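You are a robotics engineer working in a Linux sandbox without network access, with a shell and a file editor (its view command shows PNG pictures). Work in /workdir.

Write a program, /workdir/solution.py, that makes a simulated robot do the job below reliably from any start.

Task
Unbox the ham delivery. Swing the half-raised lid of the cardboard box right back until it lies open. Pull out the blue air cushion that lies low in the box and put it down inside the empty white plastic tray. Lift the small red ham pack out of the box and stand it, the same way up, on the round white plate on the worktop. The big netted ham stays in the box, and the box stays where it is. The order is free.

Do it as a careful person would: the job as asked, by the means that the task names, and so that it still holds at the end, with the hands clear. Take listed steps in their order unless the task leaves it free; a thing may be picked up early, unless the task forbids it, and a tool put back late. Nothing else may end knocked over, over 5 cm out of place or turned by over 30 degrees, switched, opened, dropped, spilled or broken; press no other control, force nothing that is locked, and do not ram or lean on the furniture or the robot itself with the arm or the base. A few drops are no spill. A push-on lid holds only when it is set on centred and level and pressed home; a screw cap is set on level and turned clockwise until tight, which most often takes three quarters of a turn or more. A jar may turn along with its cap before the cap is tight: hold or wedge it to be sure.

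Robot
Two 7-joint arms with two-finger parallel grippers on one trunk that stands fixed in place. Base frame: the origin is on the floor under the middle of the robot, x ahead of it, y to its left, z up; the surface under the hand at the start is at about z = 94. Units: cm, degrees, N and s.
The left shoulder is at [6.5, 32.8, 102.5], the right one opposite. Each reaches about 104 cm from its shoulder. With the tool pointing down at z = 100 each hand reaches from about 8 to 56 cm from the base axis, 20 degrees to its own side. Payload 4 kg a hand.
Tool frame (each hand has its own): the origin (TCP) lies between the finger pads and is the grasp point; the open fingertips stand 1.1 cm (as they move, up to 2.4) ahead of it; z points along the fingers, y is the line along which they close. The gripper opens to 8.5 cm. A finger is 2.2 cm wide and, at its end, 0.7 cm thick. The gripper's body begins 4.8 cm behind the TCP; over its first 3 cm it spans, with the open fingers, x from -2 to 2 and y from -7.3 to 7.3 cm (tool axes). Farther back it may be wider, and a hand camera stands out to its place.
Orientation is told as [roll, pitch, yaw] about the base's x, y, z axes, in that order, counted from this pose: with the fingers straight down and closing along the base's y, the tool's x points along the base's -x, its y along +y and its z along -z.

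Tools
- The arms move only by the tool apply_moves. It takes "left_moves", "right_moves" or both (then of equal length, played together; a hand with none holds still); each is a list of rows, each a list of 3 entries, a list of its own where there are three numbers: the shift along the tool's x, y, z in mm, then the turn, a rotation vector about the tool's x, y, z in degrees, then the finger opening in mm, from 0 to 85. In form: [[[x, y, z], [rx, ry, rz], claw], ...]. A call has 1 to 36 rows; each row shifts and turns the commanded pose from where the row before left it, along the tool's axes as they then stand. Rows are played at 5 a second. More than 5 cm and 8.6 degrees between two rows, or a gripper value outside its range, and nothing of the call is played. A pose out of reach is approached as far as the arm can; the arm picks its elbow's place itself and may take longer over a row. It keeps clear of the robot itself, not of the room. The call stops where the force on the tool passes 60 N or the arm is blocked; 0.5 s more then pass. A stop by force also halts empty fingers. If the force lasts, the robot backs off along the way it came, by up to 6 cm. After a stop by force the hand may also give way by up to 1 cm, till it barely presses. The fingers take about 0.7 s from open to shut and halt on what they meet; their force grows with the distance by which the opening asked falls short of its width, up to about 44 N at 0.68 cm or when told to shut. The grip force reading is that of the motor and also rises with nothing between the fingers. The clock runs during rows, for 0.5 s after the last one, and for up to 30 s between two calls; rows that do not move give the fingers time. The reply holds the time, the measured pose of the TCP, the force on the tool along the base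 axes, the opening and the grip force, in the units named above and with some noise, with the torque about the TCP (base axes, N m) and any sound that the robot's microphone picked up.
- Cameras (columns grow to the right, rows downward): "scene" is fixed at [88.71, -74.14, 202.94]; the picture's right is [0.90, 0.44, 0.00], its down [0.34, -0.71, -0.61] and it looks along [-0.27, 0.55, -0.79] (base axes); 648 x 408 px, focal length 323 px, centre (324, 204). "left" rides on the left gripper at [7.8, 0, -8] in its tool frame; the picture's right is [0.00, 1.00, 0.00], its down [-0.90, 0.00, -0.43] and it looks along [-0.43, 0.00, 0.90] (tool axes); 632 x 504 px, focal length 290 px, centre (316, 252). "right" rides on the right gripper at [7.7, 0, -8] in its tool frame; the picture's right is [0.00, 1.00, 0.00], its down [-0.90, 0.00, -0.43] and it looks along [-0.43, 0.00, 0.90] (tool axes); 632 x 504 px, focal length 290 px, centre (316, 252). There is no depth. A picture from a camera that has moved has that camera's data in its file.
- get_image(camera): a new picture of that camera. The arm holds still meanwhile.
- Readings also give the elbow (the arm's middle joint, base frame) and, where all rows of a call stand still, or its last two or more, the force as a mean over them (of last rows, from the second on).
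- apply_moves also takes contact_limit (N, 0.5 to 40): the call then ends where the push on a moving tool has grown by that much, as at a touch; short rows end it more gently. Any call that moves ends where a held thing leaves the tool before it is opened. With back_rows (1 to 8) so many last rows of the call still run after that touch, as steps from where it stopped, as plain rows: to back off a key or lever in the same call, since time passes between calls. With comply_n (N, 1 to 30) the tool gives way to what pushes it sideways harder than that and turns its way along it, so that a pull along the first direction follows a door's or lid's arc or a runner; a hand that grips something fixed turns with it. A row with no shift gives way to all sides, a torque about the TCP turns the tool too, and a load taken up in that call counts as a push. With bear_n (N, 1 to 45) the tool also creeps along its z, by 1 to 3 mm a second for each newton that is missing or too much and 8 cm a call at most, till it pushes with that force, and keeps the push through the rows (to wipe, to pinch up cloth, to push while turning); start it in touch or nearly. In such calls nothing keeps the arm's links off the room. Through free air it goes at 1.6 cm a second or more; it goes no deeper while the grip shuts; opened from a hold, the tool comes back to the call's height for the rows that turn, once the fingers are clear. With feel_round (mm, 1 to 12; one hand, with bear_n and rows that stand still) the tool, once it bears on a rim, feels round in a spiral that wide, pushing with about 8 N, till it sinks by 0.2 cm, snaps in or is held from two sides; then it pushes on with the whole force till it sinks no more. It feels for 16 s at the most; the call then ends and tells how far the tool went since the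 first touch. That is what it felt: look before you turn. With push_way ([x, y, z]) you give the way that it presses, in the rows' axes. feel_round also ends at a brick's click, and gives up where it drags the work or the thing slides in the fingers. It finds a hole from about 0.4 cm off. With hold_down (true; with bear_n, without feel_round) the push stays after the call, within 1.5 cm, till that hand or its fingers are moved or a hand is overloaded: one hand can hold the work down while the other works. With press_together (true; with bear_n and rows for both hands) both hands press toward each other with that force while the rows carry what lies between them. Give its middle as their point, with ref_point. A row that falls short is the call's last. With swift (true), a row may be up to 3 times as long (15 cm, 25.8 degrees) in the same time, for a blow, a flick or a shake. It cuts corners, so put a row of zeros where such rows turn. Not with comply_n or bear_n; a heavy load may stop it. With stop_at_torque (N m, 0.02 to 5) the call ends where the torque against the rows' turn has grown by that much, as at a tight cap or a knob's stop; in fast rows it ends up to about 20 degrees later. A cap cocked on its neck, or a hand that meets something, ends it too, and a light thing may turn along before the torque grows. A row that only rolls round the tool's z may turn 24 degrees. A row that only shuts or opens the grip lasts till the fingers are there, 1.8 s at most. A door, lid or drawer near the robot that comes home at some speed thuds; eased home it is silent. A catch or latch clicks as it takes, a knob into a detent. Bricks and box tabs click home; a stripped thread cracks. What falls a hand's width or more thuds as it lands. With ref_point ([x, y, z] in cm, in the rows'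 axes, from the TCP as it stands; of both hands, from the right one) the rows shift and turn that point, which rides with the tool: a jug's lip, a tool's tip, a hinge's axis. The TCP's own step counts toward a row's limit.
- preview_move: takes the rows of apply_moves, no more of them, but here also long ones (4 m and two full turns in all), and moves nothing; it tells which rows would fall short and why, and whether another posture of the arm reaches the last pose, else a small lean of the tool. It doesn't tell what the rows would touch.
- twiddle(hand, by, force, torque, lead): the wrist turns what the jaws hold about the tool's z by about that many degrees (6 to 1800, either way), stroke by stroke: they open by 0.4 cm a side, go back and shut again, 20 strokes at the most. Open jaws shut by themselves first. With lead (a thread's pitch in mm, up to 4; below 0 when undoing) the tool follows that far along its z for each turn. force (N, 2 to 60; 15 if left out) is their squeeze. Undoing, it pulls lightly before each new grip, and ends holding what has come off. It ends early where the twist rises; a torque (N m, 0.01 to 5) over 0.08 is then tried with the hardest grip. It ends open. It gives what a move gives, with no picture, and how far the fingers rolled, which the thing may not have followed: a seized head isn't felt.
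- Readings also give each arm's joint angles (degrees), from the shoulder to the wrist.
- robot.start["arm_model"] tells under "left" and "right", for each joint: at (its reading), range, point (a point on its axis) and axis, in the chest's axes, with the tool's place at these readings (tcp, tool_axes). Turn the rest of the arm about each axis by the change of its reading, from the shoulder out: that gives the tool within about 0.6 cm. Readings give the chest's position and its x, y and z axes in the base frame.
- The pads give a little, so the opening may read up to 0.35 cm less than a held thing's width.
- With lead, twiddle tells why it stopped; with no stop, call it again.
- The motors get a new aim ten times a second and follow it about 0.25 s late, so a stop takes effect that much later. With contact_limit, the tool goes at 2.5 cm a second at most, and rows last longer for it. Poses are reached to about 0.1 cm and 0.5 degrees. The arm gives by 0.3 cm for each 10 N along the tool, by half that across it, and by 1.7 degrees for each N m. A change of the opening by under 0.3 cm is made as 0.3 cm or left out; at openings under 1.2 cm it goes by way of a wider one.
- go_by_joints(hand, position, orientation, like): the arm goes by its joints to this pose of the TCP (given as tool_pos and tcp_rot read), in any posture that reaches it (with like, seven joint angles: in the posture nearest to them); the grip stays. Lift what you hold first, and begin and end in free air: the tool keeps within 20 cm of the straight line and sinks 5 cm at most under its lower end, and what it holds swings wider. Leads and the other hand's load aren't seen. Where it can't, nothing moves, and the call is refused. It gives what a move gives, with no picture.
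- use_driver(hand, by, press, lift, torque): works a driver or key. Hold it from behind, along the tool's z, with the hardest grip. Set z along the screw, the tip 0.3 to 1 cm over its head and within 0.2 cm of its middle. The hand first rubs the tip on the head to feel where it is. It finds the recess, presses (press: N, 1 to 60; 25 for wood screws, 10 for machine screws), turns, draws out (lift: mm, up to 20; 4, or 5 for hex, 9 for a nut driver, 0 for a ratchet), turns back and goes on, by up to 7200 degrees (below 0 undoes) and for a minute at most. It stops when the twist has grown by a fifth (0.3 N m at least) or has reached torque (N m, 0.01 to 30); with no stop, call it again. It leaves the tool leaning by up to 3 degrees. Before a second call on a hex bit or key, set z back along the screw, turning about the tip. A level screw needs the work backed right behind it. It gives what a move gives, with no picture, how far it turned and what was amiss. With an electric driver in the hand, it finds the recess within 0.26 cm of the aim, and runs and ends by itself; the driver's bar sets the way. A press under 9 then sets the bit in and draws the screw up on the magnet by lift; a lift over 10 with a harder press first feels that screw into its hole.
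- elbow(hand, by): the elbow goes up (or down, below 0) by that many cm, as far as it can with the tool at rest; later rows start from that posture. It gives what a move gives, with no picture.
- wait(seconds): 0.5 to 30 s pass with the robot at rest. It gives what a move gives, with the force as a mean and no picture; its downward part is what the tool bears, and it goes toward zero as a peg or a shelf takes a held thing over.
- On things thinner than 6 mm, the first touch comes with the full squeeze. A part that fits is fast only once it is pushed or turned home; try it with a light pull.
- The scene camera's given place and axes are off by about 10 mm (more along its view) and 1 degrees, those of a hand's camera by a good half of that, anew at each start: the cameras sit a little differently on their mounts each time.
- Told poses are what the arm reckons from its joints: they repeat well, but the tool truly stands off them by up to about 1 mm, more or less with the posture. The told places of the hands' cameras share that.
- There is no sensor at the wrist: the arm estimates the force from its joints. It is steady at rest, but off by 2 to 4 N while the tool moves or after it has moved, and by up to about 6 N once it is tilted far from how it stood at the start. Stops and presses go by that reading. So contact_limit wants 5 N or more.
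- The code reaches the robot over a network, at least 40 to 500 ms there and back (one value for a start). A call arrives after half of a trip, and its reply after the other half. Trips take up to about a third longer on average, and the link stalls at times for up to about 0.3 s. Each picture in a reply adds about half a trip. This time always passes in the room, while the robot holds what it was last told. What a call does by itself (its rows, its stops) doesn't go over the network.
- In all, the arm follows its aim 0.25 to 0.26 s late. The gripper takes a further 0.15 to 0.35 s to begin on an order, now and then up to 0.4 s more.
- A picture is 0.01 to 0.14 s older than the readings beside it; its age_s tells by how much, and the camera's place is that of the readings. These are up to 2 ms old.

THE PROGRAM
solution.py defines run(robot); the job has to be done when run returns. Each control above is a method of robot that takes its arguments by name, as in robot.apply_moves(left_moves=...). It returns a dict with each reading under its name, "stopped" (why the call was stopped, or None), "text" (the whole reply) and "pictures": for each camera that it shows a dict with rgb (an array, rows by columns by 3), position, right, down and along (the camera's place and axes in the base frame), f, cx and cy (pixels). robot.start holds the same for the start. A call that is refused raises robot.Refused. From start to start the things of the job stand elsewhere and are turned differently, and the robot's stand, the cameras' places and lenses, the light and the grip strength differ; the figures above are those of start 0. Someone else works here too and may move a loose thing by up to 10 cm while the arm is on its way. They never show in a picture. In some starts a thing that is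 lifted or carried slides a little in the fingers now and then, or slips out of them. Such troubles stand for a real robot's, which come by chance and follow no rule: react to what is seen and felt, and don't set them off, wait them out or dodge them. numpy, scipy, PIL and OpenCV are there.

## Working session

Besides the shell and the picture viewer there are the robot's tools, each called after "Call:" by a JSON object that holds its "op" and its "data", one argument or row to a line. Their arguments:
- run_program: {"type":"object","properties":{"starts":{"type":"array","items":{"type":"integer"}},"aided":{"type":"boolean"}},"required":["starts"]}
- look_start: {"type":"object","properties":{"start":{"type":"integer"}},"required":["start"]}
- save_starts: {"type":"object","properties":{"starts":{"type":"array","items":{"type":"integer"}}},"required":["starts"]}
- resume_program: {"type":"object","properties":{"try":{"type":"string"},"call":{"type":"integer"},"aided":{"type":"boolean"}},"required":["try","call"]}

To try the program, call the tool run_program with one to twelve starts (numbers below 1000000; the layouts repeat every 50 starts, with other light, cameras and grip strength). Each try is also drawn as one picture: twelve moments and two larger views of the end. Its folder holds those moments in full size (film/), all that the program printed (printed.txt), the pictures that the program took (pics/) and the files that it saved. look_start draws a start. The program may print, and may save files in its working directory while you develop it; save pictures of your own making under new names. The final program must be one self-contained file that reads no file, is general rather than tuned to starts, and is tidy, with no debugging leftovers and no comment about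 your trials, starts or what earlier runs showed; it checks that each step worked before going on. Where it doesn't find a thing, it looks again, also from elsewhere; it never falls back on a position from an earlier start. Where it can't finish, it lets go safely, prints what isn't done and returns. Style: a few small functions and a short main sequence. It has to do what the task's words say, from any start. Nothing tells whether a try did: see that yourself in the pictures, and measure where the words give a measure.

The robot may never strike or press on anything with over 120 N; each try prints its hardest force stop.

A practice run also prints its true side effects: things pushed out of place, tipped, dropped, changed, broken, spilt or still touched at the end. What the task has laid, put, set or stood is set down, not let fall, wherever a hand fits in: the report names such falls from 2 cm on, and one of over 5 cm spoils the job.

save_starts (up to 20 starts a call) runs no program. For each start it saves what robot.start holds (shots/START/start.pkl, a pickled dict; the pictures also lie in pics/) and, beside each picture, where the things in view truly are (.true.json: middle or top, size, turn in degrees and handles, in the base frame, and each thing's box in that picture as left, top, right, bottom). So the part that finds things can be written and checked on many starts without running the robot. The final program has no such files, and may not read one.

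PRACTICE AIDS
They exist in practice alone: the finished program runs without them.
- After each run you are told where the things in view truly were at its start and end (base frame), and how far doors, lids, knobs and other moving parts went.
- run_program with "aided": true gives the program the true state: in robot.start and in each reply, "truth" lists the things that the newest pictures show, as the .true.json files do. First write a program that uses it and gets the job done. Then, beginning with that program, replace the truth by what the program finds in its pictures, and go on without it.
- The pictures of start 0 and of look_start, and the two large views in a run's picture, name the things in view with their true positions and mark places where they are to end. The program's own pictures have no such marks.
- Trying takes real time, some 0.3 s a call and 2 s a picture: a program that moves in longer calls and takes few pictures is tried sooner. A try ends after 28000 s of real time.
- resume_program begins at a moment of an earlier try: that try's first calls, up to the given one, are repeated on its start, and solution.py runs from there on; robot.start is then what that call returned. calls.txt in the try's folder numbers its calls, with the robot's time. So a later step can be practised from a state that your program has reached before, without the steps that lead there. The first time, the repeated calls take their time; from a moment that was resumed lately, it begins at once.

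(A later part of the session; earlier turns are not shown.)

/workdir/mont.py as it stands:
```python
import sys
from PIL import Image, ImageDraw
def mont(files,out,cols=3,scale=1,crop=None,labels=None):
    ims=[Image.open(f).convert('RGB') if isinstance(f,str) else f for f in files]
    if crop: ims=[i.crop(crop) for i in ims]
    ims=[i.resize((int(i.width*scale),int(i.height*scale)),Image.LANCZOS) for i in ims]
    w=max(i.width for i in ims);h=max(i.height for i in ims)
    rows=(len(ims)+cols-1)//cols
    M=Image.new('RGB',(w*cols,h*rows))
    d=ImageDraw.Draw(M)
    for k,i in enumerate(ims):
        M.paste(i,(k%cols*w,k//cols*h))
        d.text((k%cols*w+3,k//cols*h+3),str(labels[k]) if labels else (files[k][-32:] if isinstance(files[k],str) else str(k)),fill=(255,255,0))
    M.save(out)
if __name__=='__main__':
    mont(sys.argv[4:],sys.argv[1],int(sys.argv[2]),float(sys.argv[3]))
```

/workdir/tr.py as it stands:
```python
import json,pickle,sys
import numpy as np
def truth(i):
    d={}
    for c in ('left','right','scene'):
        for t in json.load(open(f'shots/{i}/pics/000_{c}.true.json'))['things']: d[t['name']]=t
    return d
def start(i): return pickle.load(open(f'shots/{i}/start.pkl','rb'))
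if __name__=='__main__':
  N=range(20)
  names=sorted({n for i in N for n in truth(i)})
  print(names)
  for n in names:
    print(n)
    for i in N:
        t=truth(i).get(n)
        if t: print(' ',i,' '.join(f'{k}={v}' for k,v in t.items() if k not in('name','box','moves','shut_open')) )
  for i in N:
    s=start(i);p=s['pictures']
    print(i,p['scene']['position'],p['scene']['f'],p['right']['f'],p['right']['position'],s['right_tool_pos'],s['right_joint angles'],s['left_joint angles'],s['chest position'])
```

View /workdir/tmp/a.png

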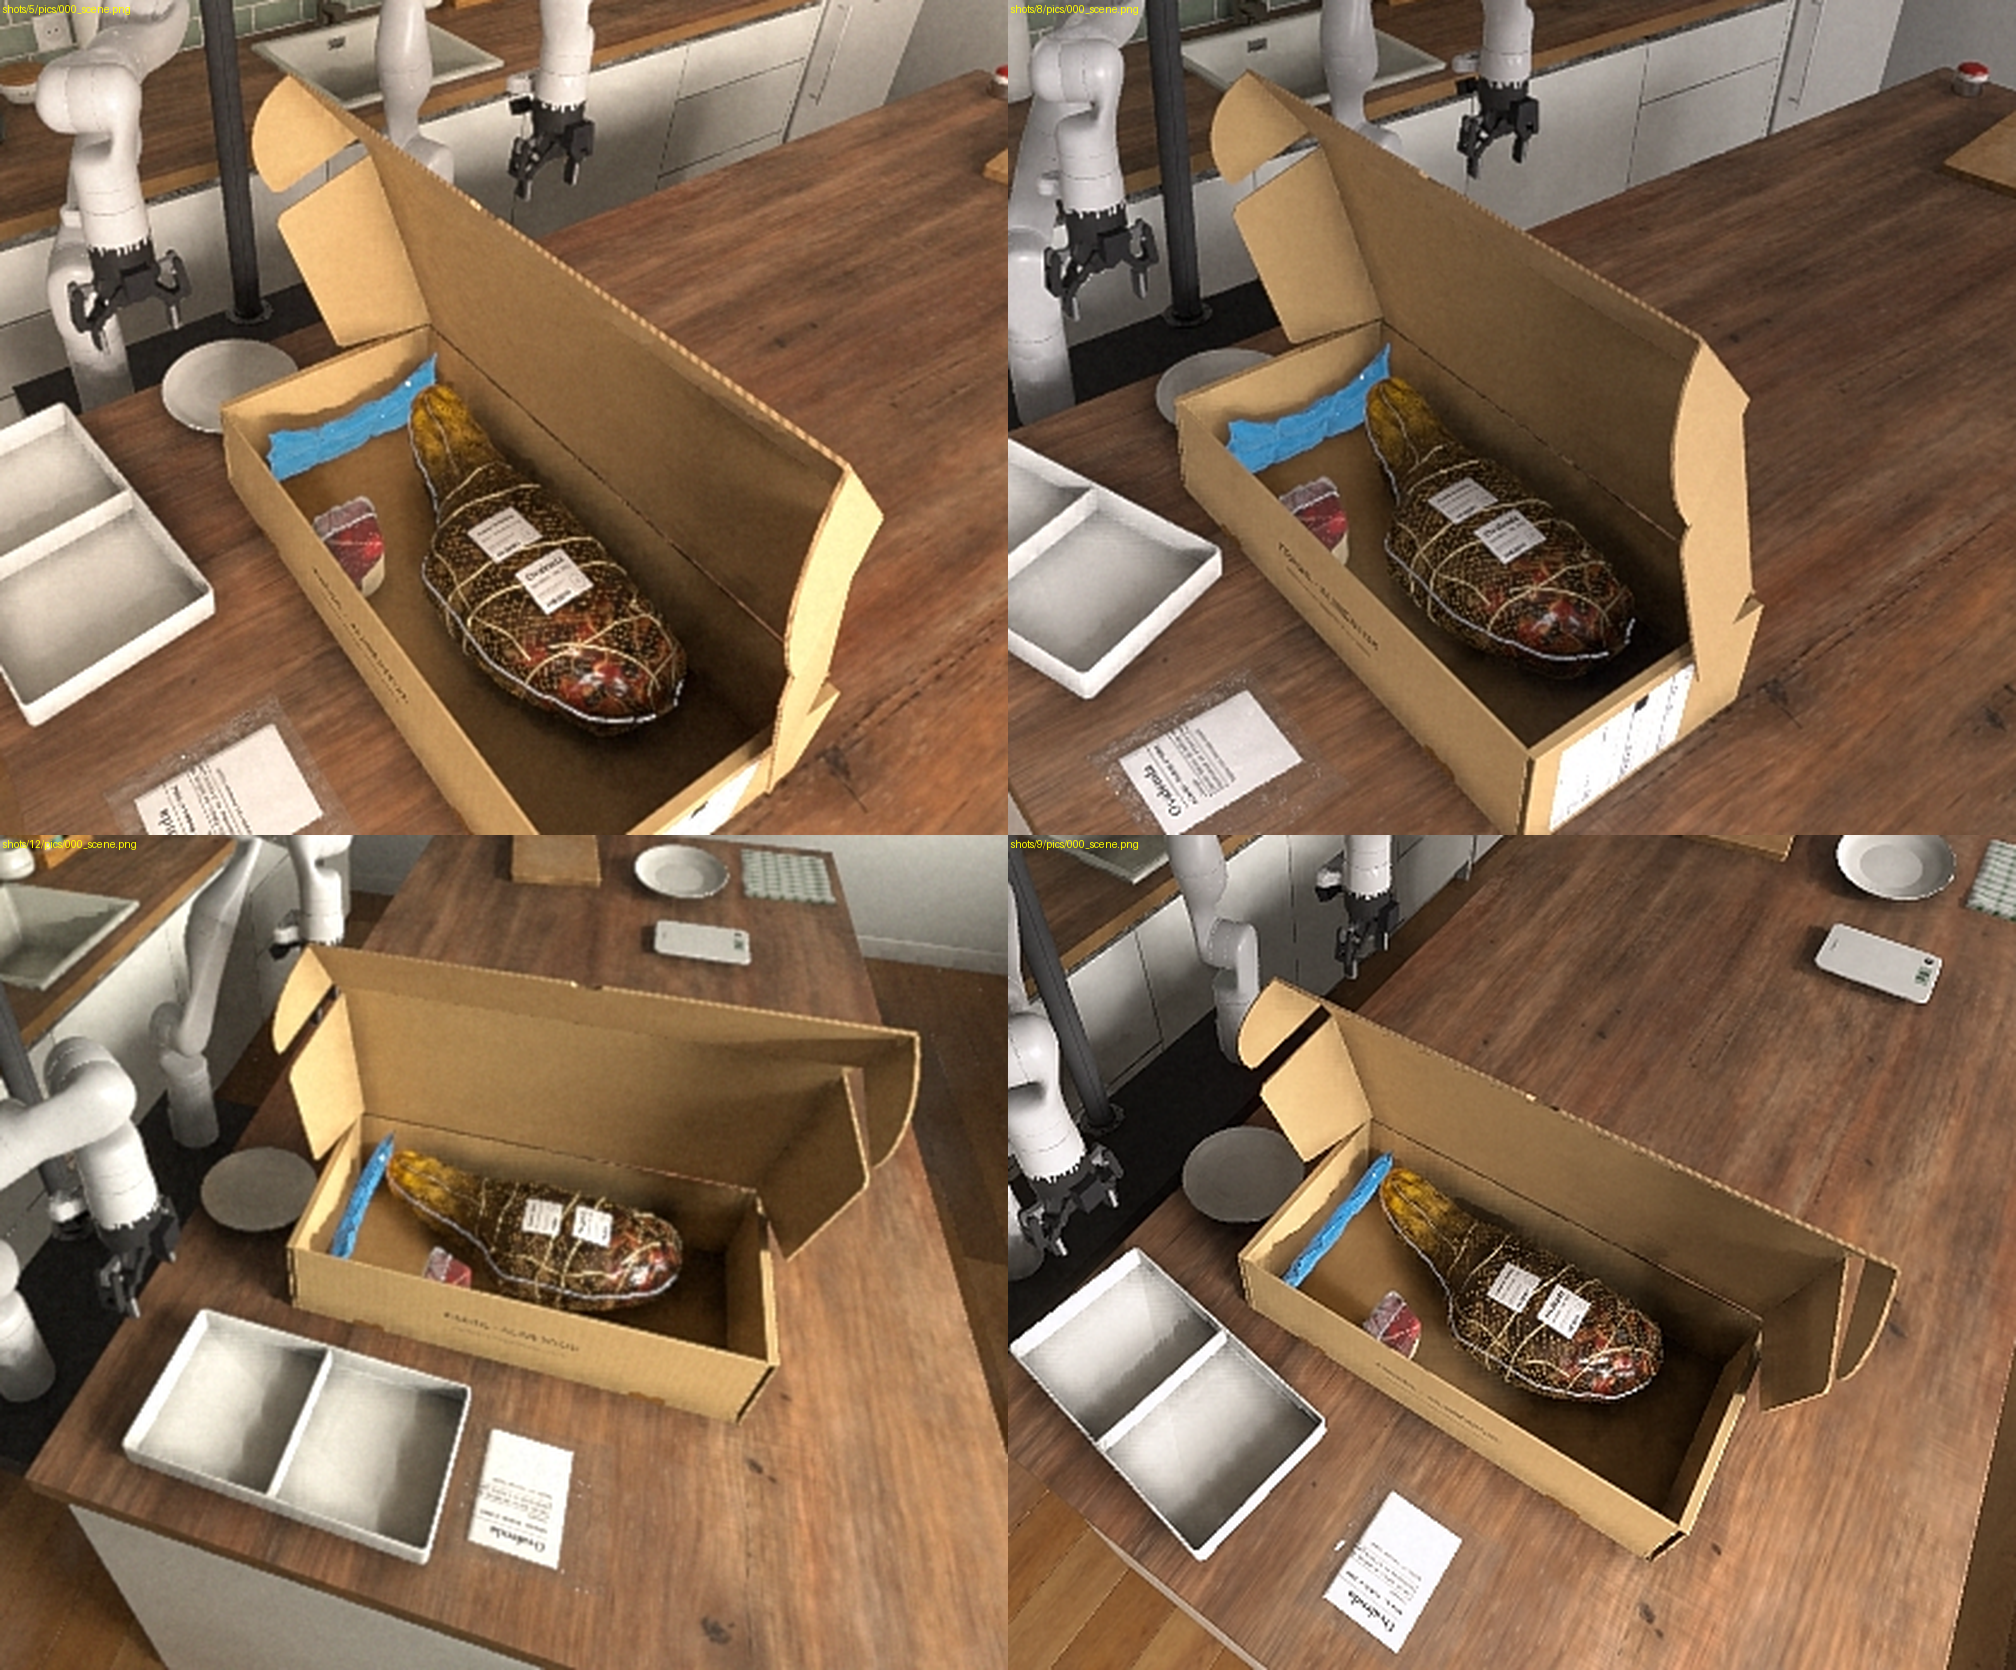

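```bash
cd /workdir; cat > lib.py <<'E'
import numpy as np, cv2
from scipy.spatial.transform import Rotation as Rot
DOWN = np.diag([-1.0, 1.0, -1.0])
def unit(v):
    v=np.asarray(v,float); return v/np.linalg.norm(v)
def frame(z, y):
    z=unit(z); y=np.asarray(y,float); y=unit(y-z*(y@z)); return np.column_stack([np.cross(y,z),y,z])
def turn(axis,deg): return Rot.from_rotvec(unit(axis)*deg,degrees=True).as_matrix()
def rpy(R): return Rot.from_matrix(R@DOWN).as_euler('xyz',degrees=True)
def of_rpy(*a): return Rot.from_euler('xyz',a,degrees=True).as_matrix()@DOWN
class Arm:
    def __init__(s,robot,hand):
        s.robot=robot; s.hand=hand; s.last=robot.start; s.claw=min(85,10*robot.start[hand+'_finger_gap'])
    def read(s,k): return s.last[f'{s.hand}_{k}']
    @property
    def p(s): return np.array(s.read('tool_pos'),float)
    @property
    def R(s): return of_rpy(*s.read('tcp_rot'))
    def rows(s,poses,step=3.5,deg=7):
        p,R=s.p,s.R; rows=[]
        for q,Q in poses:
            q=np.asarray(q,float); Q=R if Q is None else Q
            rv=Rot.from_matrix(R.T@Q).as_rotvec(degrees=True)
            n=max(1,int(np.ceil(max(np.linalg.norm(q-p)/step,np.linalg.norm(rv)/deg))))
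            d=(q-p)/n; dR=Rot.from_rotvec(rv/n,degrees=True).as_matrix()
            for _ in range(n):
                rows.append([(10*R.T@d).tolist(),(rv/n).tolist(),s.claw]); R=R@dR
            p,R=q,Q
        return rows
    def go(s,*poses,step=3.5,deg=7,**kw):
        rows=s.rows(poses,step,deg)
        for i in range(0,len(rows),36):
            s.last=s.robot.apply_moves(**{s.hand+'_moves':rows[i:i+36]},**kw)
            if s.last['stopped']: break
        s.log(poses[-1][0]); return s.last['stopped']
    def grip(s,mm,n=4):
        s.claw=mm; s.last=s.robot.apply_moves(**{s.hand+'_moves':[[[0,0,0],[0,0,0],mm]]*n}); s.log()
    def joints(s,p,R,like=None):
        kw={} if like is None else {'like':list(like)}
        s.last=s.robot.go_by_joints(hand=s.hand,position=list(map(float,p)),orientation=rpy(R).tolist(),**kw); s.log(p)
    def log(s,aim=None):
        extra=[l for l in s.last['text'].split('\n') if not l.startswith(('left_','right_','time','chest','pictures','truth'))]
        print(f"t={s.last['time']} {s.hand[0]} p={s.read('tool_pos')} err={None if aim is None else round(float(np.linalg.norm(s.p-aim)),2)} r={s.read('tcp_rot')} F={s.read('wrist_force')} gap={s.read('finger_gap')}/{s.read('finger_force')} q={np.round(s.read('joint angles')).astype(int).tolist()} el={np.round(s.read('elbow')).astype(int).tolist()} pics={list(s.last.get('pictures') or [])}",s.last['stopped'] or '',' | '.join(extra)[:300])
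def things(reply): return {t['name']:t for t in reply['truth']}
def show(robot,*names,cam='scene'):
    r=robot.get_image(camera=cam); T=things(r)
    for n in T:
        if any(k in n for k in names): print('   ',{k:v for k,v in T[n].items() if k in('name','centre','now','corners','top_z','yaw','tilt','foot_top_z')})
    return r
E
cat > kin.py <<'E'
import numpy as np
from lib import *
from tr import start
from scipy.optimize import least_squares
S=start(0)
def fk(hand,q):
    m=S['arm_model'][hand]; R=np.eye(3); t=np.zeros(3); pts=[]
    for a,p,ax,qq in zip(m['at'],m['point'],m['axis'],q):
        p=np.array(p); pts.append(R@p+t+[0,0,102.48])
        r=turn(ax,qq-a); t=R@(p-r@p)+t; R=R@r
    return R@np.array(m['tcp'])+t+[0,0,102.48], R@np.array(m['tool_axes']).T, np.array(pts)
def ik(hand,p,R,q0,w=0.003):
    lo,hi=np.array(S['arm_model'][hand]['range']).T
    def res(q):
        a,A,_=fk(hand,q); return np.r_[a-p,Rot.from_matrix(A.T@R).as_rotvec(degrees=True)*0.5,w*(q-q0)]
    r=least_squares(res,np.clip(q0,lo+1e-3,hi-1e-3),bounds=(lo,hi)); return r.x,np.linalg.norm(r.fun[:6])
if __name__=='__main__':
    for i in (0,1):
        s=start(i); q=np.array(s['right_joint angles']); print(fk('right',q)[0])
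        for p in ([57,-10,104],[72,-14,102],[77,-28,102],[77,-18,102],[37,0,104],[55,-50,110]):
            for yaw in (0,90,-90):
                for pitch in (0,-15):
                    R=turn([0,1,0],pitch)@of_rpy(0,0,yaw)
                    x,e=ik('right',np.array(p,float),R,q); print(i,p,yaw,pitch,x.round().astype(int),round(e,1),fk('right',x)[2][3].round())
E
python3 kin.py | awk 'NR<=1 || 1' | cut -c1-110 | grep -v ' 0 -15 \[' | head -64
```

```text
[ 37.27200415 -33.49210877 112.8691669 ]
0 [57, -10, 104] 0 0 [174 -57  90  59  61 106 123] 0.0 [ 41. -35. 126.]
0 [57, -10, 104] 90 0 [172 -72  60  84  80 117 175] 9.8 [ 46. -38. 116.]
0 [57, -10, 104] 90 -15 [173 -71  61  93  90 117 175] 7.0 [ 45. -37. 117.]
0 [57, -10, 104] -90 0 [174 -52 102  59  51 100  37] 0.0 [ 39. -35. 129.]
0 [57, -10, 104] -90 -15 [168 -44 101  78  57  84  28] 0.0 [ 35. -38. 133.]
0 [72, -14, 102] 0 0 [175 -64  94  39  70 102 144] 4.0 [ 43. -35. 122.]
0 [72, -14, 102] 90 0 [167 -72  71  83  91 103 175] 18.9 [ 45. -41. 116.]
0 [72, -14, 102] 90 -15 [163 -58  94  93  92  78 175] 14.6 [ 40. -42. 126.]
0 [72, -14, 102] -90 0 [175 -64  94  39  70 102  54] 4.0 [ 43. -35. 122.]
0 [72, -14, 102] -90 -15 [175 -60 101  48  70  92  48] 0.0 [ 42. -35. 124.]
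0 [77, -28, 102] 0 0 [175 -66  99  16  75 106 168] 3.2 [ 44. -35. 120.]
0 [77, -28, 102] 90 0 [152 -62  89  93  92  82 175] 23.7 [ 39. -49. 123.]
0 [77, -28, 102] 90 -15 [175 -32 171 102  95   3 175] 17.5 [ 28. -33. 138.]
0 [77, -28, 102] -90 0 [175 -66  99  16  75 106  78] 3.2 [ 44. -35. 120.]
0 [77, -28, 102] -90 -15 [165 -62 100  39  71  92  66] 0.0 [ 42. -41. 123.]
0 [77, -18, 102] 0 0 [175 -65  95  30  73 101 153] 5.4 [ 44. -35. 121.]
0 [77, -18, 102] 90 0 [162 -67  83  85  91  90 175] 22.0 [ 43. -44. 120.]
0 [77, -18, 102] 90 -15 [162 -50 112  94  92  58 175] 16.9 [ 37. -42. 130.]
0 [77, -18, 102] -90 0 [175 -65  95  30  73 101  63] 5.4 [ 44. -35. 121.]
0 [77, -18, 102] -90 -15 [175 -64  94  36  79  95  58] 0.6 [ 44. -35. 121.]
0 [37, 0, 104] 0 0 [175 -41  92  89  41  87  98] 2.0 [ 33. -34. 135.]
0 [37, 0, 104] 90 0 [175 -51  78  91  52  95 175] 2.8 [ 38. -35. 129.]
0 [37, 0, 104] 90 -15 [175 -38  86  99  53  83 175] 1.9 [ 31. -34. 136.]
0 [37, 0, 104] -90 0 [ 84  27  59  84 -23  82  66] 0.0 [  9. -13. 140.]
0 [37, 0, 104] -90 -15 [101  22  65  95 -11  64  54] 0.0 [  4. -17. 141.]
0 [55, -50, 110] 0 0 [129 -55  80  59  62 115 163] 0.0 [ 28. -59. 127.]
0 [55, -50, 110] 90 0 [129 -68  49 109  70 117 175] 22.7 [ 31. -63. 119.]
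0 [55, -50, 110] 90 -15 [128 -68  46 118  79 117 175] 19.9 [ 30. -63. 119.]
0 [55, -50, 110] -90 0 [128 -48  94  59  51 107  78] 0.0 [ 26. -57. 131.]
0 [55, -50, 110] -90 -15 [112 -42  88  78  47  85  75] 0.0 [ 17. -58. 134.]
[ 37.33954575 -33.50787512 112.91215257]
1 [57, -10, 104] 0 0 [-130  -51 -102   56  -51  103 -174] 0.0 [ 26.  -7. 129.]
1 [57, -10, 104] 90 0 [-133  -46 -115   56  -41   98  -88] 0.0 [ 26.  -9. 131.]
1 [57, -10, 104] 90 -15 [-119  -38 -113   75  -35   73  -88] 0.0 [ 18.  -9. 135.]
1 [57, -10, 104] -90 0 [-128  -70  -55  112  -77  117 -175] 25.0 [ 30.  -1. 117.]
1 [57, -10, 104] -90 -15 [-127  -70  -53  121  -86  117 -175] 22.3 [ 29.  -1. 116.]
1 [72, -14, 102] 0 0 [-152  -66  -82   28  -86  111 -175] 3.1 [ 40. -14. 119.]
1 [72, -14, 102] 90 0 [-165  -64 -137    2  -42  112 -103] 1.1 [ 42. -22. 120.]
1 [72, -14, 102] 90 -15 [-144  -54 -116   45  -49   85  -85] 0.0 [ 33. -12. 127.]
1 [72, -14, 102] -90 0 [-162  -65 -175    2 -175 -111 -104] 4.7 [ 42. -19. 120.]
1 [72, -14, 102] -90 -15 [-160  -44 -175   48 -175  -73 -108] 2.0 [ 33. -21. 133.]
1 [77, -28, 102] 0 0 [-172  -64  -98   11  -78  109 -175] 3.1 [ 44. -27. 120.]
1 [77, -28, 102] 90 0 [-175  -66  -73    3 -105  111  -91] 2.8 [ 44. -29. 119.]
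1 [77, -28, 102] 90 -15 [-162  -56 -117   36  -54   88  -76] 0.0 [ 39. -21. 125.]
1 [77, -28, 102] -90 0 [-174  -66 -175    2 -175 -109  -93] 5.4 [ 44. -27. 120.]
1 [77, -28, 102] -90 -15 [-172  -48 -175   41 -175  -76  -97] 3.7 [ 37. -27. 131.]
1 [77, -18, 102] 0 0 [-160  -65  -88   21  -85  107 -175] 4.8 [ 42. -19. 119.]
1 [77, -18, 102] 90 0 [-170  -65 -168    2  -12  107 -100] 3.6 [ 43. -25. 120.]
1 [77, -18, 102] 90 -15 [-156  -59 -116   29  -54   91  -87] 0.0 [ 39. -17. 124.]
1 [77, -18, 102] -90 0 [-166  -66 -175    2 -175 -107 -101] 5.9 [ 43. -22. 120.]
1 [77, -18, 102] -90 -15 [-165  -52 -175   33 -175  -80 -104] 2.8 [ 37. -22. 128.]
1 [37, 0, 104] 0 0 [ -93  -56  -74   81  -57  109 -175] 0.0 [  7.   2. 125.]
1 [37, 0, 104] 90 0 [ -96  -33 -111   81  -31   86 -106] 0.0 [  7.  -9. 137.]
1 [37, 0, 104] 90 -15 [ -79  -29 -105   92  -22   67 -115] 0.0 [  1. -13. 139.]
1 [37, 0, 104] -90 0 [-109  -66  -44  132  -57  117 -175] 24.7 [ 18.   4. 119.]
1 [37, 0, 104] -90 -15 [-106  -68  -36  139  -63  117 -175] 22.5 [ 16.   5. 118.]
1 [55, -50, 110] 0 0 [-171  -43 -102   56  -44  106 -131] 0.0 [ 35. -27. 133.]
1 [55, -50, 110] 90 0 [-44  39 -59  56  33  99 -92] 0.0 [ 24. -52. 136.]
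1 [55, -50, 110] 90 -15 [-60  31 -67  75  29  76 -92] 0.0 [ 16. -52. 139.]
1 [55, -50, 110] -90 0 [-165  -63  -57   84  -70  117 -175] 10.8 [ 42. -23. 121.]
1 [55, -50, 110] -90 -15 [-166  -61  -57   93  -79  117 -175] 8.0 [ 42. -23. 122.]
```

```bash
cd /workdir; cat > x1.py <<'E'
def run(robot):
    T=things(robot.start)
    hx=T['far side flap']['pivot'][0]; hy=T['far side flap']['pivot'][1]; hz=108.5
    A=Arm(robot,'right'); L=Arm(robot,'left')
    L.go(([25,60,118],None))
    A.joints([40,-38,118],turn([0,1,0],-10)@of_rpy(0,0,90),like=[0,10,0,95,0,70,-90])
    robot.get_image(camera='right')
    A.go(([hx+8,hy-38,120],turn([0,1,0],-15)@of_rpy(0,0,90)))
    robot.get_image(camera='right')
    A.go(([hx+20,hy-33,116],turn([0,1,0],-25)@of_rpy(0,0,90)))
    robot.get_image(camera='right')
    A.grip(0)
    def pose(a,r=22):
        a=np.radians(a); p=np.array([hx+14,hy-r*np.cos(a),hz+r*np.sin(a)])
        f=np.clip((np.degrees(a)-70)/127,0,1)
        z=unit([0.55,0.8-0.35*f,-0.1-0.65*f])
        return p,frame(z,[-1,0,0])
    A.go(([hx+14,hy-28,125],pose(60)[1]),pose(55))
    for a in (68,80,95,110):
        A.go(pose(a),step=2); show(robot,'lid','flap','tab')
    A.go(pose(100),step=2); robot.wait(seconds=2); show(robot,'lid','flap','tab')
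    for a in (125,140):
        A.go(pose(a),step=2); show(robot,'lid','flap','tab')
    A.go(pose(130),step=2); robot.wait(seconds=2); show(robot,'lid','flap','tab')
    for a in (150,160,170,180):
        A.go(pose(a),step=2); show(robot,'lid','flap','tab')
    A.go(pose(160),step=2); robot.wait(seconds=2); show(robot,'lid','flap','tab')
E
cat lib.py x1.py > solution.py; python3 - <<'E'
from kin import *
q=np.array([0,10,0,95,0,70,-90.]); print(fk('right',q)[0],rpy(fk('right',q)[1]))
hx,hy,hz=51.9,11.8,108.5
def pose(a,r=22):
    a=np.radians(a); p=np.array([hx+14,hy-r*np.cos(a),hz+r*np.sin(a)])
    f=np.clip((np.degrees(a)-70)/127,0,1)
    z=unit([0.55,0.8-0.35*f,-0.1-0.65*f])
    return p,frame(z,[-1,0,0])
for a in range(55,200,15):
    p,R=pose(a); q,e=ik('right',p,R,q); print(a,p.round(),rpy(R).round(),q.round(),round(e,1),fk('right',q)[2][[3,5]].round().tolist(),R[:,0].round(1))
E
```

```text
[ 46.37426653 -32.86974232 104.94537961] [-4.99906271e+00  6.31667618e-03  9.00005444e+01]
55 [ 66.  -1. 127.] [-34. -83.  90.] [   4.   20.   -7.   94. -103.   46.  -59.] 0.0 [[20.0, -33.0, 142.0], [48.0, -26.0, 130.0]] [ 0.  -0.1 -1. ]
70 [ 66.   4. 129.] [-34. -83.  90.] [   9.   20.   -9.   88. -101.   38.  -64.] 0.0 [[20.0, -31.0, 142.0], [48.0, -21.0, 132.0]] [ 0.  -0.1 -1. ]
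85 [ 66.  10. 130.] [-35. -77.  90.] [ 20.  21.  -6.  80. -85.  28. -80.] 0.0 [[20.0, -28.0, 142.0], [48.0, -15.0, 136.0]] [-0.  -0.2 -1. ]
100 [ 66.  16. 130.] [-36. -71.  90.] [  35.   24.    6.   70.  -65.   26. -102.] 0.0 [[21.0, -24.0, 141.0], [48.0, -8.0, 139.0]] [ 0.  -0.3 -0.9]
115 [ 66.  21. 128.] [-36. -64.  90.] [  47.   30.   19.   60.  -51.   30. -119.] 0.0 [[21.0, -18.0, 139.0], [48.0, -1.0, 139.0]] [ 0.  -0.4 -0.9]
130 [ 66.  26. 125.] [-36. -57.  90.] [  54.   37.   28.   50.  -43.   36. -130.] 0.0 [[22.0, -13.0, 136.0], [48.0, 5.0, 139.0]] [ 0.  -0.5 -0.8]
145 [ 66.  30. 121.] [-36. -51.  90.] [  57.   45.   33.   40.  -38.   42. -138.] 0.0 [[23.0, -8.0, 132.0], [48.0, 10.0, 137.0]] [ 0.  -0.6 -0.8]
160 [ 66.  32. 116.] [-35. -45.  90.] [  57.   52.   36.   31.  -35.   48. -142.] 0.0 [[25.0, -5.0, 128.0], [48.0, 15.0, 134.0]] [ 0.  -0.7 -0.7]
175 [ 66.  34. 110.] [-34. -39.  90.] [  57.   58.   38.   26.  -33.   52. -144.] 0.0 [[26.0, -3.0, 125.0], [49.0, 18.0, 130.0]] [-0.  -0.8 -0.6]
190 [ 66.  33. 105.] [-33. -33.  90.] [  58.   61.   38.   26.  -32.   52. -142.] 0.0 [[26.0, -2.0, 123.0], [49.0, 19.0, 126.0]] [ 0.  -0.8 -0.5]
```

```bash
cd /workdir; sed -i 's/for a in (150,160,170,180):/for a in (150,160,170):/; s/A.go(pose(160),step=2)/A.go(pose(150),step=2)/; s/-0.1-0.65\*f/-0.1-0.9*f/' x1.py; cat lib.py x1.py > solution.py
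```

```text
(no output)
```

Call:
{"op": "run_program", "data": {
  "starts": [1],
  "aided": true
}}

```text
start 1: the program ran to its end; ended at 46 s after 36 calls; force stops 0; side effects: none; picture: runs/003_start1/film.png
truly, at the start (base frame, cm): box lid middle [86.8, -3.4, 123.2], turned to 70.6 degrees (shut 0.0, open 197.0); small ham pack middle [76.8, -23.6, 100.0], turned 90.0 degrees; side plate middle [40.0, -18.2, 95.0], turned 90.0 degrees; short air cushion middle [60.0, -13.5, 100.1]; cutlery tray middle [61.0, -47.0, 96.0], turned -180.0 degrees; far side flap middle [54.8, -8.7, 120.8], turned to 19.5 degrees (shut 0.0, open 80.0); far tuck tab middle [53.8, -15.8, 139.3], turned to 24.0 degrees (shut 0.0, open 80.0)
truly, at the end (base frame, cm): box lid middle [86.8, 16.6, 103.6], turned to 198.3 degrees (shut 0.0, open 197.0); small ham pack middle [76.8, -23.6, 100.0], turned 90.0 degrees; side plate middle [40.0, -18.2, 95.0], turned 90.0 degrees; short air cushion middle [60.0, -13.5, 100.1]; cutlery tray middle [61.0, -47.0, 96.0], turned -180.0 degrees; far side flap middle [54.8, 18.0, 109.3], turned to 19.5 degrees (shut 0.0, open 80.0); far tuck tab middle [53.8, 36.8, 103.7], turned to 24.0 degrees (shut 0.0, open 80.0); front flap middle [86.8, 37.9, 99.3], turned to 23.5 degrees (shut 90.0, open 21.0); netted ham middle [85.9, -9.9, 100.6], turned 90.0 degrees; cardboard box middle [86.8, -13.7, 101.1], turned 90.0 degrees
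truly, parts that move: box lid turns from 0 (shut) to 197 (open) degrees: 70.6 at the start, 70.6 to 198.3 on the way, 198.3 at the end; far side flap turns from 0 (shut) to 80 (open) degrees: 19.5 at the start, 19.5 to 19.5 on the way, 19.5 at the end; far tuck tab turns from 0 (shut) to 80 (open) degrees: 24 at the start, 24 to 24 on the way, 24 at the end; front flap turns from 90 (shut) to 21 (open) degrees: 22 at the start, 22 to 23.5 on the way, 23.5 at the end
n about the tool's z of: [50.0, -330.0]
    {'name': 'box lid', 'centre': [86.8, 16.6, 103.6], 'now': 198.3}
    {'name': 'far side flap', 'centre': [54.8, 18.0, 109.3], 'now': 19.5}
    {'name': 'front flap', 'centre': [86.8, 37.9, 99.3], 'now': 23.5}
t=34.6 r p=[70.91, 15.94, 125.29] err=0.06 r=[-33.9, -50.2, 90.4] F=[0.7, 1.4, 0.1] gap=0.0/22.9 q=[32, 36, 2, 44, -24, 46, -129] el=[27, -20, 136] pics=[]  right joints allow a turn about the tool's z of: [50.0, -330.0]
    {'name': 'box lid', 'centre': [86.8, 16.6, 103.6], 'now': 198.3}
    {'name': 'far side flap', 'centre': [54.8, 18.0, 109.3], 'now': 19.5}
    {'name': 'far tuck tab', 'centre': [53.8, 36.8, 103.7], 'now': 24.0}
    {'name': 'front flap', 'centre': [86.8, 37.9, 99.3], 'now': 23.5}
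t=39.0 r p=[70.85, 20.84, 119.54] err=0.07 r=[-32.0, -41.4, 90.0] F=[-0.2, 1.6, 1.4] gap=0.0/23.2 q=[39, 46, 8, 31, -17, 54, -135] el=[30, -15, 132] pics=[]  right joints allow a turn about the tool's z of: [40.0, -320.0]
    {'name': 'box lid', 'centre': [86.8, 16.6, 103.6], 'now': 198.3}
    {'name': 'far side flap', 'centre': [54.8, 18.0, 109.3], 'now': 19.5}
    {'name': 'front flap', 'centre': [86.8, 37.9, 99.3], 'now': 23.5}
t=40.3 r p=[70.94, 22.45, 116.07] err=0.06 r=[-30.5, -36.4, 89.9] F=[-1.0, 0.6, 1.8] gap=0.0/23.4 q=[41, 52, 10, 22, -15, 61, -136] el=[31, -12, 128] pics=[]  right joints allow a turn about the tool's z of: [40.0, -320.0]
    {'name': 'box lid', 'centre': [86.8, 16.6, 103.6], 'now': 198.3}
    {'name': 'far side flap', 'centre': [54.8, 18.0, 109.3], 'now': 19.5}
    {'name': 'front flap', 'centre': [86.8, 37.9, 99.3], 'now': 23.5}
t=41.4 r p=[70.88, 23.52, 112.3] err=0.06 r=[-29.9, -33.0, 90.2] F=[0.6, 1.1, 0.5] gap=0.0/23.4 q=[42, 55, 11, 20, -14, 62, -136] el=[32, -10, 127] pics=[]  right joints allow a turn about the tool's z of: [40.0, -320.0]
    {'name': 'box lid', 'centre': [86.8, 16.6, 103.6], 'now': 198.3}
    {'name': 'far side flap', 'centre': [54.8, 18.0, 109.3], 'now': 19.5}
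    {'name': 'front flap', 'centre': [86.8, 37.9, 99.3], 'now': 23.5}
t=43.3 r p=[70.93, 20.86, 119.47] err=0.04 r=[-31.9, -40.9, 89.9] F=[-0.5, 1.5, 1.7] gap=0.0/23.5 q=[39, 46, 8, 30, -17, 55, -135] el=[30, -14, 132] pics=[]  right joints allow a turn about the tool's z of: [40.0, -320.0]
    {'name': 'box lid', 'centre': [86.8, 16.6, 103.6], 'now': 198.3}
    {'name': 'far side flap', 'centre': [54.8, 18.0, 109.3], 'now': 19.5}
    {'name': 'front flap', 'centre': [86.8, 37.9, 99.3], 'now': 23.5}
```

```bash
cd /workdir; grep -v "flap'\|tab'" runs/003_start1/printed.txt | cut -c1-220 | sed 's/right joints allow.*//' | head -30; ls runs/003_start1 runs/003_start1/pics | head -50 | tr '\n' ' '; python3 mont.py tmp/a.png 3 1 $(ls runs/003_start1/pics/*right.png | head -4 | tail -3)
```

```text
t=2.4 l p=[24.95, 60.01, 117.99] err=0.05 r=[-0.1, -0.2, -0.1] F=[2.6, -1.5, -0.3] gap=8.51/0.0 q=[-105, 7, -57, 78, 5, 98, -131] el=[4, 37, 144] pics=[]  left joints allow a turn about the tool's z of: [350.0, -40.0]
t=7.8 r p=[39.97, -37.97, 118.02] err=0.05 r=[-10.0, -0.2, 89.9] F=[-0.8, -0.5, 0.7] gap=8.51/0.1 q=[-12, -3, -2, 86, -2, 88, -80] el=[4, -33, 144] pics=[]  
t=10.3 r p=[64.93, -36.17, 119.98] err=0.05 r=[-14.8, 0.3, 90.1] F=[-0.8, 0.0, -0.1] gap=8.51/0.1 q=[-2, 31, 4, 38, -3, 96, -85] el=[28, -34, 138] pics=[]  
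t=11.9 r p=[76.96, -31.22, 116.03] err=0.07 r=[-25.0, -0.1, 90.0] F=[-1.9, -0.1, 0.0] gap=8.51/0.1 q=[3, 42, 5, 29, -3, 84, -90] el=[34, -32, 134] pics=[]  
t=14.4 r p=[76.94, -31.19, 116.01] err=None r=[-25.1, -0.1, 90.1] F=[-0.9, 0.1, 1.1] gap=0.0/23.3 q=[3, 42, 5, 29, -3, 84, -90] el=[34, -32, 134] pics=[]  
t=18.4 r p=[70.88, -10.78, 126.49] err=0.05 r=[-35.2, -82.7, 90.8] F=[-0.2, 0.2, -0.3] gap=0.0/23.1 q=[-26, 30, -35, 84, -83, 45, -66] el=[24, -43, 139] pics=[]  
t=19.7 r p=[70.9, -6.47, 128.93] err=0.04 r=[-32.7, -83.1, 88.4] F=[0.1, 0.0, -0.6] gap=0.0/23.7 q=[-21, 28, -35, 81, -82, 40, -71] el=[24, -40, 140] pics=[]  
    {'name': 'box lid', 'centre': [86.8, -2.3, 123.6], 'now': 74.6}
t=21.9 r p=[70.87, -2.03, 130.13] err=0.05 r=[-35.9, -77.4, 91.2] F=[-0.5, 0.1, 1.0] gap=0.0/23.3 q=[-12, 26, -31, 76, -72, 36, -81] el=[24, -37, 140] pics=[]  
    {'name': 'box lid', 'centre': [86.8, 0.9, 124.1], 'now': 86.6}
t=24.1 r p=[70.91, 3.7, 130.37] err=0.05 r=[-35.1, -69.2, 89.6] F=[0.6, 1.0, 1.2] gap=0.0/23.1 q=[4, 26, -20, 68, -53, 33, -101] el=[24, -32, 140] pics=[]  
    {'name': 'box lid', 'centre': [86.8, 5.0, 123.8], 'now': 101.8}
t=25.7 r p=[70.88, 9.33, 129.27] err=0.1 r=[-34.7, -60.9, 89.9] F=[0.3, 1.6, 1.0] gap=0.0/23.2 q=[18, 29, -9, 58, -37, 37, -117] el=[25, -27, 139] pics=[]  
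    {'name': 'box lid', 'centre': [86.8, 11.9, 120.4], 'now': 130.2}
t=26.8 r p=[70.94, 5.61, 130.14] err=0.05 r=[-34.9, -66.4, 89.9] F=[0.4, 1.6, 0.5] gap=0.0/22.7 q=[9, 27, -16, 64, -47, 34, -106] el=[25, -31, 140] pics=[]  
    {'name': 'box lid', 'centre': [86.8, 16.6, 103.6], 'now': 198.3}
t=31.3 r p=[70.9, 14.4, 126.5] err=0.03 r=[-34.0, -52.9, 90.0] F=[0.5, 1.1, 1.4] gap=0.0/23.4 q=[29, 34, 0, 47, -26, 43, -127] el=[27, -22, 137] pics=[]  
    {'name': 'box lid', 'centre': [86.8, 16.6, 103.6], 'now': 198.3}
t=33.4 r p=[70.88, 18.7, 122.79] err=0.16 r=[-32.9, -45.8, 89.8] F=[0.3, 0.1, 0.8] gap=0.0/23.6 q=[36, 41, 6, 37, -20, 50, -133] el=[29, -17, 134] pics=[]  
    {'name': 'box lid', 'centre': [86.8, 16.6, 103.6], 'now': 198.3}
t=34.6 r p=[70.91, 15.94, 125.29] err=0.06 r=[-33.9, -50.2, 90.4] F=[0.7, 1.4, 0.1] gap=0.0/22.9 q=[32, 36, 2, 44, -24, 46, -129] el=[27, -20, 136] pics=[]  
    {'name': 'box lid', 'centre': [86.8, 16.6, 103.6], 'now': 198.3}
t=39.0 r p=[70.85, 20.84, 119.54] err=0.07 r=[-32.0, -41.4, 90.0] F=[-0.2, 1.6, 1.4] gap=0.0/23.2 q=[39, 46, 8, 31, -17, 54, -135] el=[30, -15, 132] pics=[]  
    {'name': 'box lid', 'centre': [86.8, 16.6, 103.6], 'now': 198.3}
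t=40.3 r p=[70.94, 22.45, 116.07] err=0.06 r=[-30.5, -36.4, 89.9] F=[-1.0, 0.6, 1.8] gap=0.0/23.4 q=[41, 52, 10, 22, -15, 61, -136] el=[31, -12, 128] pics=[]  
    {'name': 'box lid', 'centre': [86.8, 16.6, 103.6], 'now': 198.3}
t=41.4 r p=[70.88, 23.52, 112.3] err=0.06 r=[-29.9, -33.0, 90.2] F=[0.6, 1.1, 0.5] gap=0.0/23.4 q=[42, 55, 11, 20, -14, 62, -136] el=[32, -10, 127] pics=[]  
    {'name': 'box lid', 'centre': [86.8, 16.6, 103.6], 'now': 198.3}
t=43.3 r p=[70.93, 20.86, 119.47] err=0.04 r=[-31.9, -40.9, 89.9] F=[-0.5, 1.5, 1.7] gap=0.0/23.5 q=[39, 46, 8, 30, -17, 55, -135] el=[30, -14, 132] pics=[]  
    {'name': 'box lid', 'centre': [86.8, 16.6, 103.6], 'now': 198.3}
runs/003_start1: calls.txt film film.png pics printed.txt solution.py  runs/003_start1/pics: 000_left.json 000_left.png 000_right.json 000_right.png 000_scene.json 000_scene.png 004_right.json 004_right.png 006_right.json 006_right.png 008_right.json 008_right.png 014_scene.json 014_scene.png 016_scene.json 016_scene.png 018_scene.json 018_scene.png 020_scene.json 020_scene.png 023_scene.json 023_scene.png 025_scene.json 025_scene.png 027_scene.json 027_scene.png 030_scene.json 030_scene.png 032_scene.json 032_scene.png 034_scene.json 034_scene.png 036_scene.json 036_scene.png 039_scene.json 039_scene.png 
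```

View /workdir/runs/003_start1/film.png

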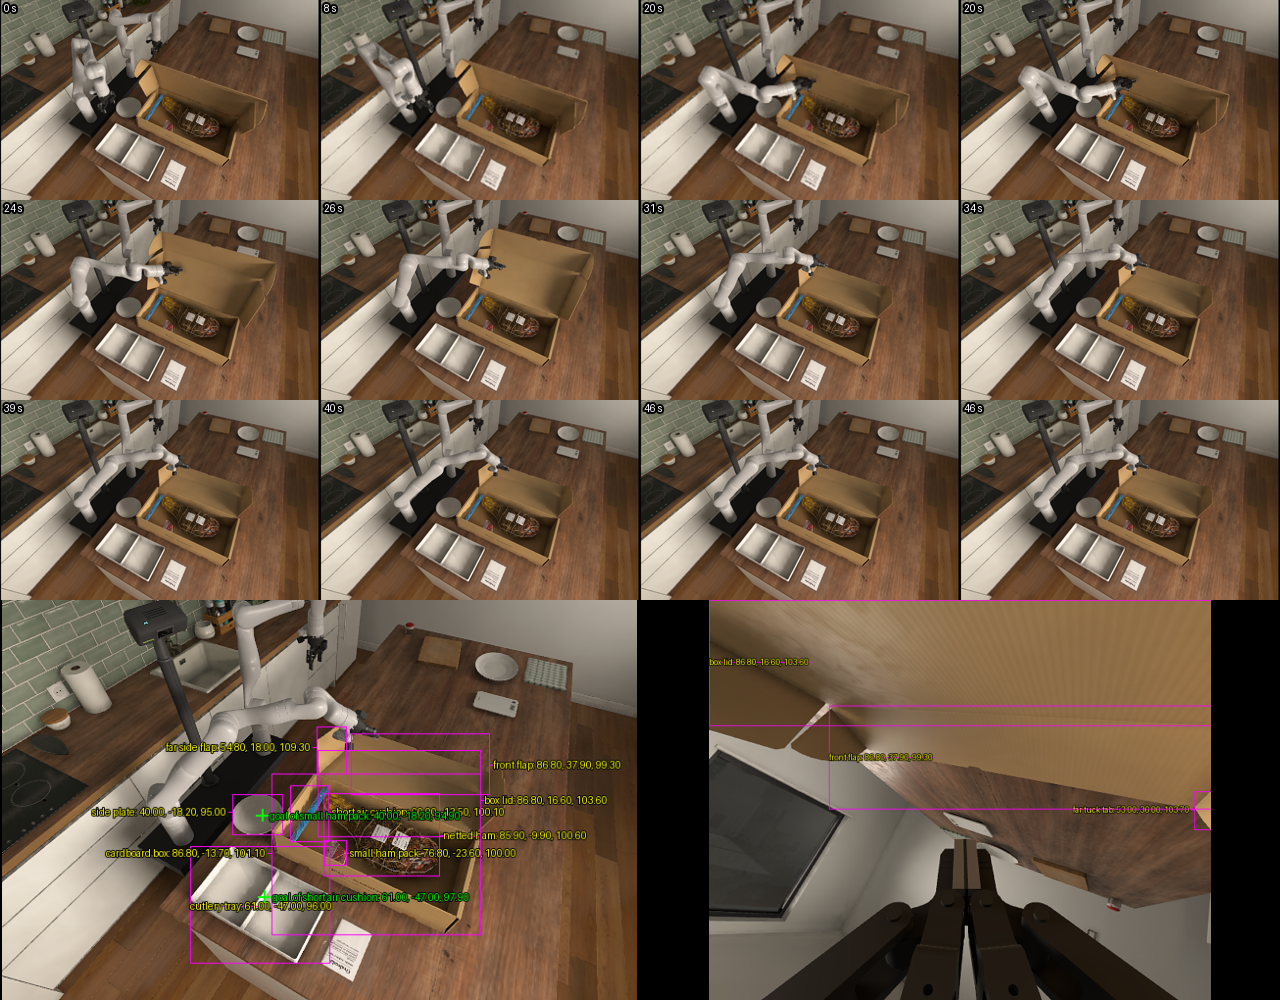

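View /workdir/tmp/a.png

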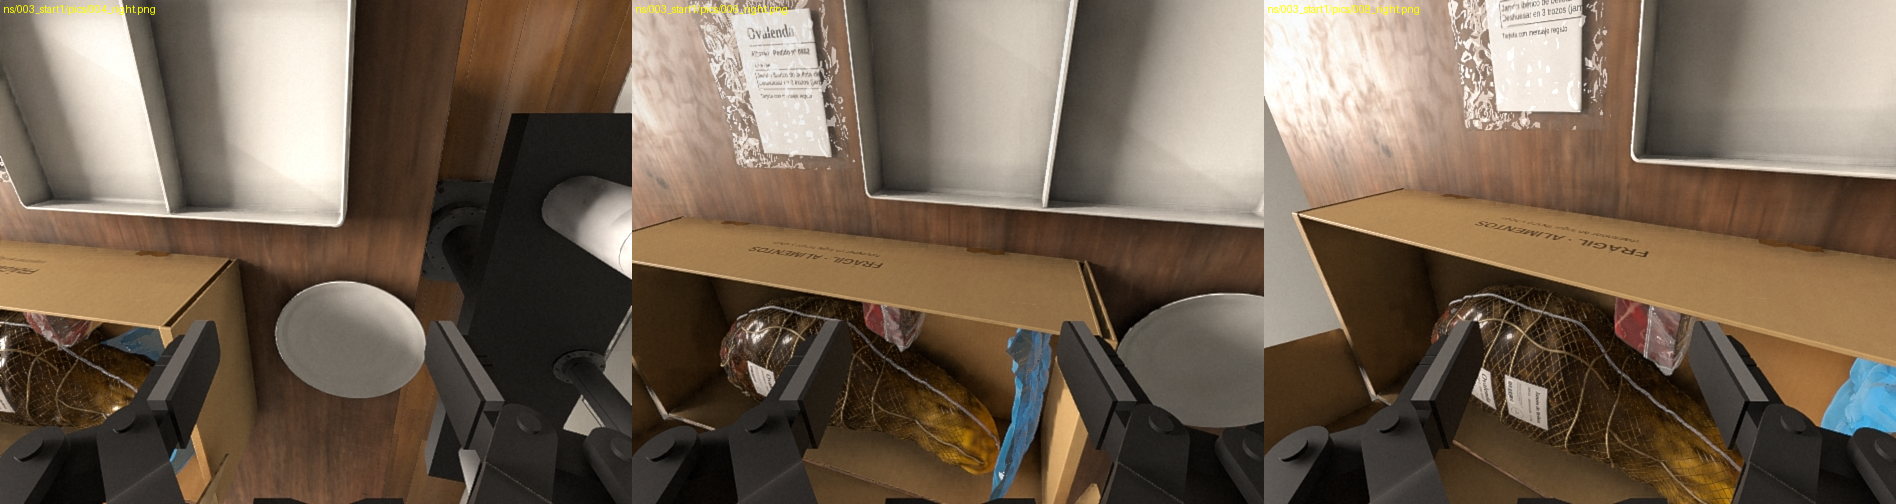

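```bash
cd /workdir; grep -ci "thud\|sound" runs/003_start1/printed.txt; sed -n 18,26p runs/003_start1/calls.txt | cut -c1-100; cat > x2.py <<'E'
def run(robot):
    A=Arm(robot,'right')
    hx,hy=56.9,1.8
    P=np.array([76.8,-23.6,101])
    A.go(([62,-15,125],turn([0,1,0],-25)@of_rpy(0,0,90)))
    A.grip(85)
    for p,R in [(P+[-3,3,16],turn([0,1,0],-20)@of_rpy(0,0,90)),
                (P+[-3,8,13],turn([0,1,0],-20)@of_rpy(0,0,90)),
                (P+[-13,7,13],turn([0,1,0],-35)@of_rpy(0,0,90)),
                (P+[4,6,14],turn([0,1,0],-28)@of_rpy(0,0,90)),
                (P+[-17,12,16],turn([0,1,0],-5)@of_rpy(0,0,90)),
                (P+[-8,0,15],turn([0,1,0],-20)@of_rpy(0,0,10)),
                (P+[-3,0,15],turn([0,1,0],-20)@of_rpy(0,0,10)),
                (P+[-8,6,18],turn([0,1,0],-20)@of_rpy(0,0,90)),
                (P+[-3,2,14],turn([0,1,0],-20)@of_rpy(0,0,170)),
                ]:
        A.go((p,R)); r=show(robot,'nothing',cam='right')
    print(r['truth'])
    print(robot.get_image(camera='scene')['truth'])
E
sed -i "s/if not l.startswith((/if not l.startswith(('right joints','left joints',/" lib.py; cat lib.py x2.py > solution.py
```

```text
0
18 26.8 s apply_moves
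19 29.4 s wait
20 29.5 s get_image
21 31.3 s apply_moves
22 31.4 s get_image
23 33.4 s apply_moves
24 33.5 s get_image
25 34.6 s apply_moves
26 37.2 s wait
```

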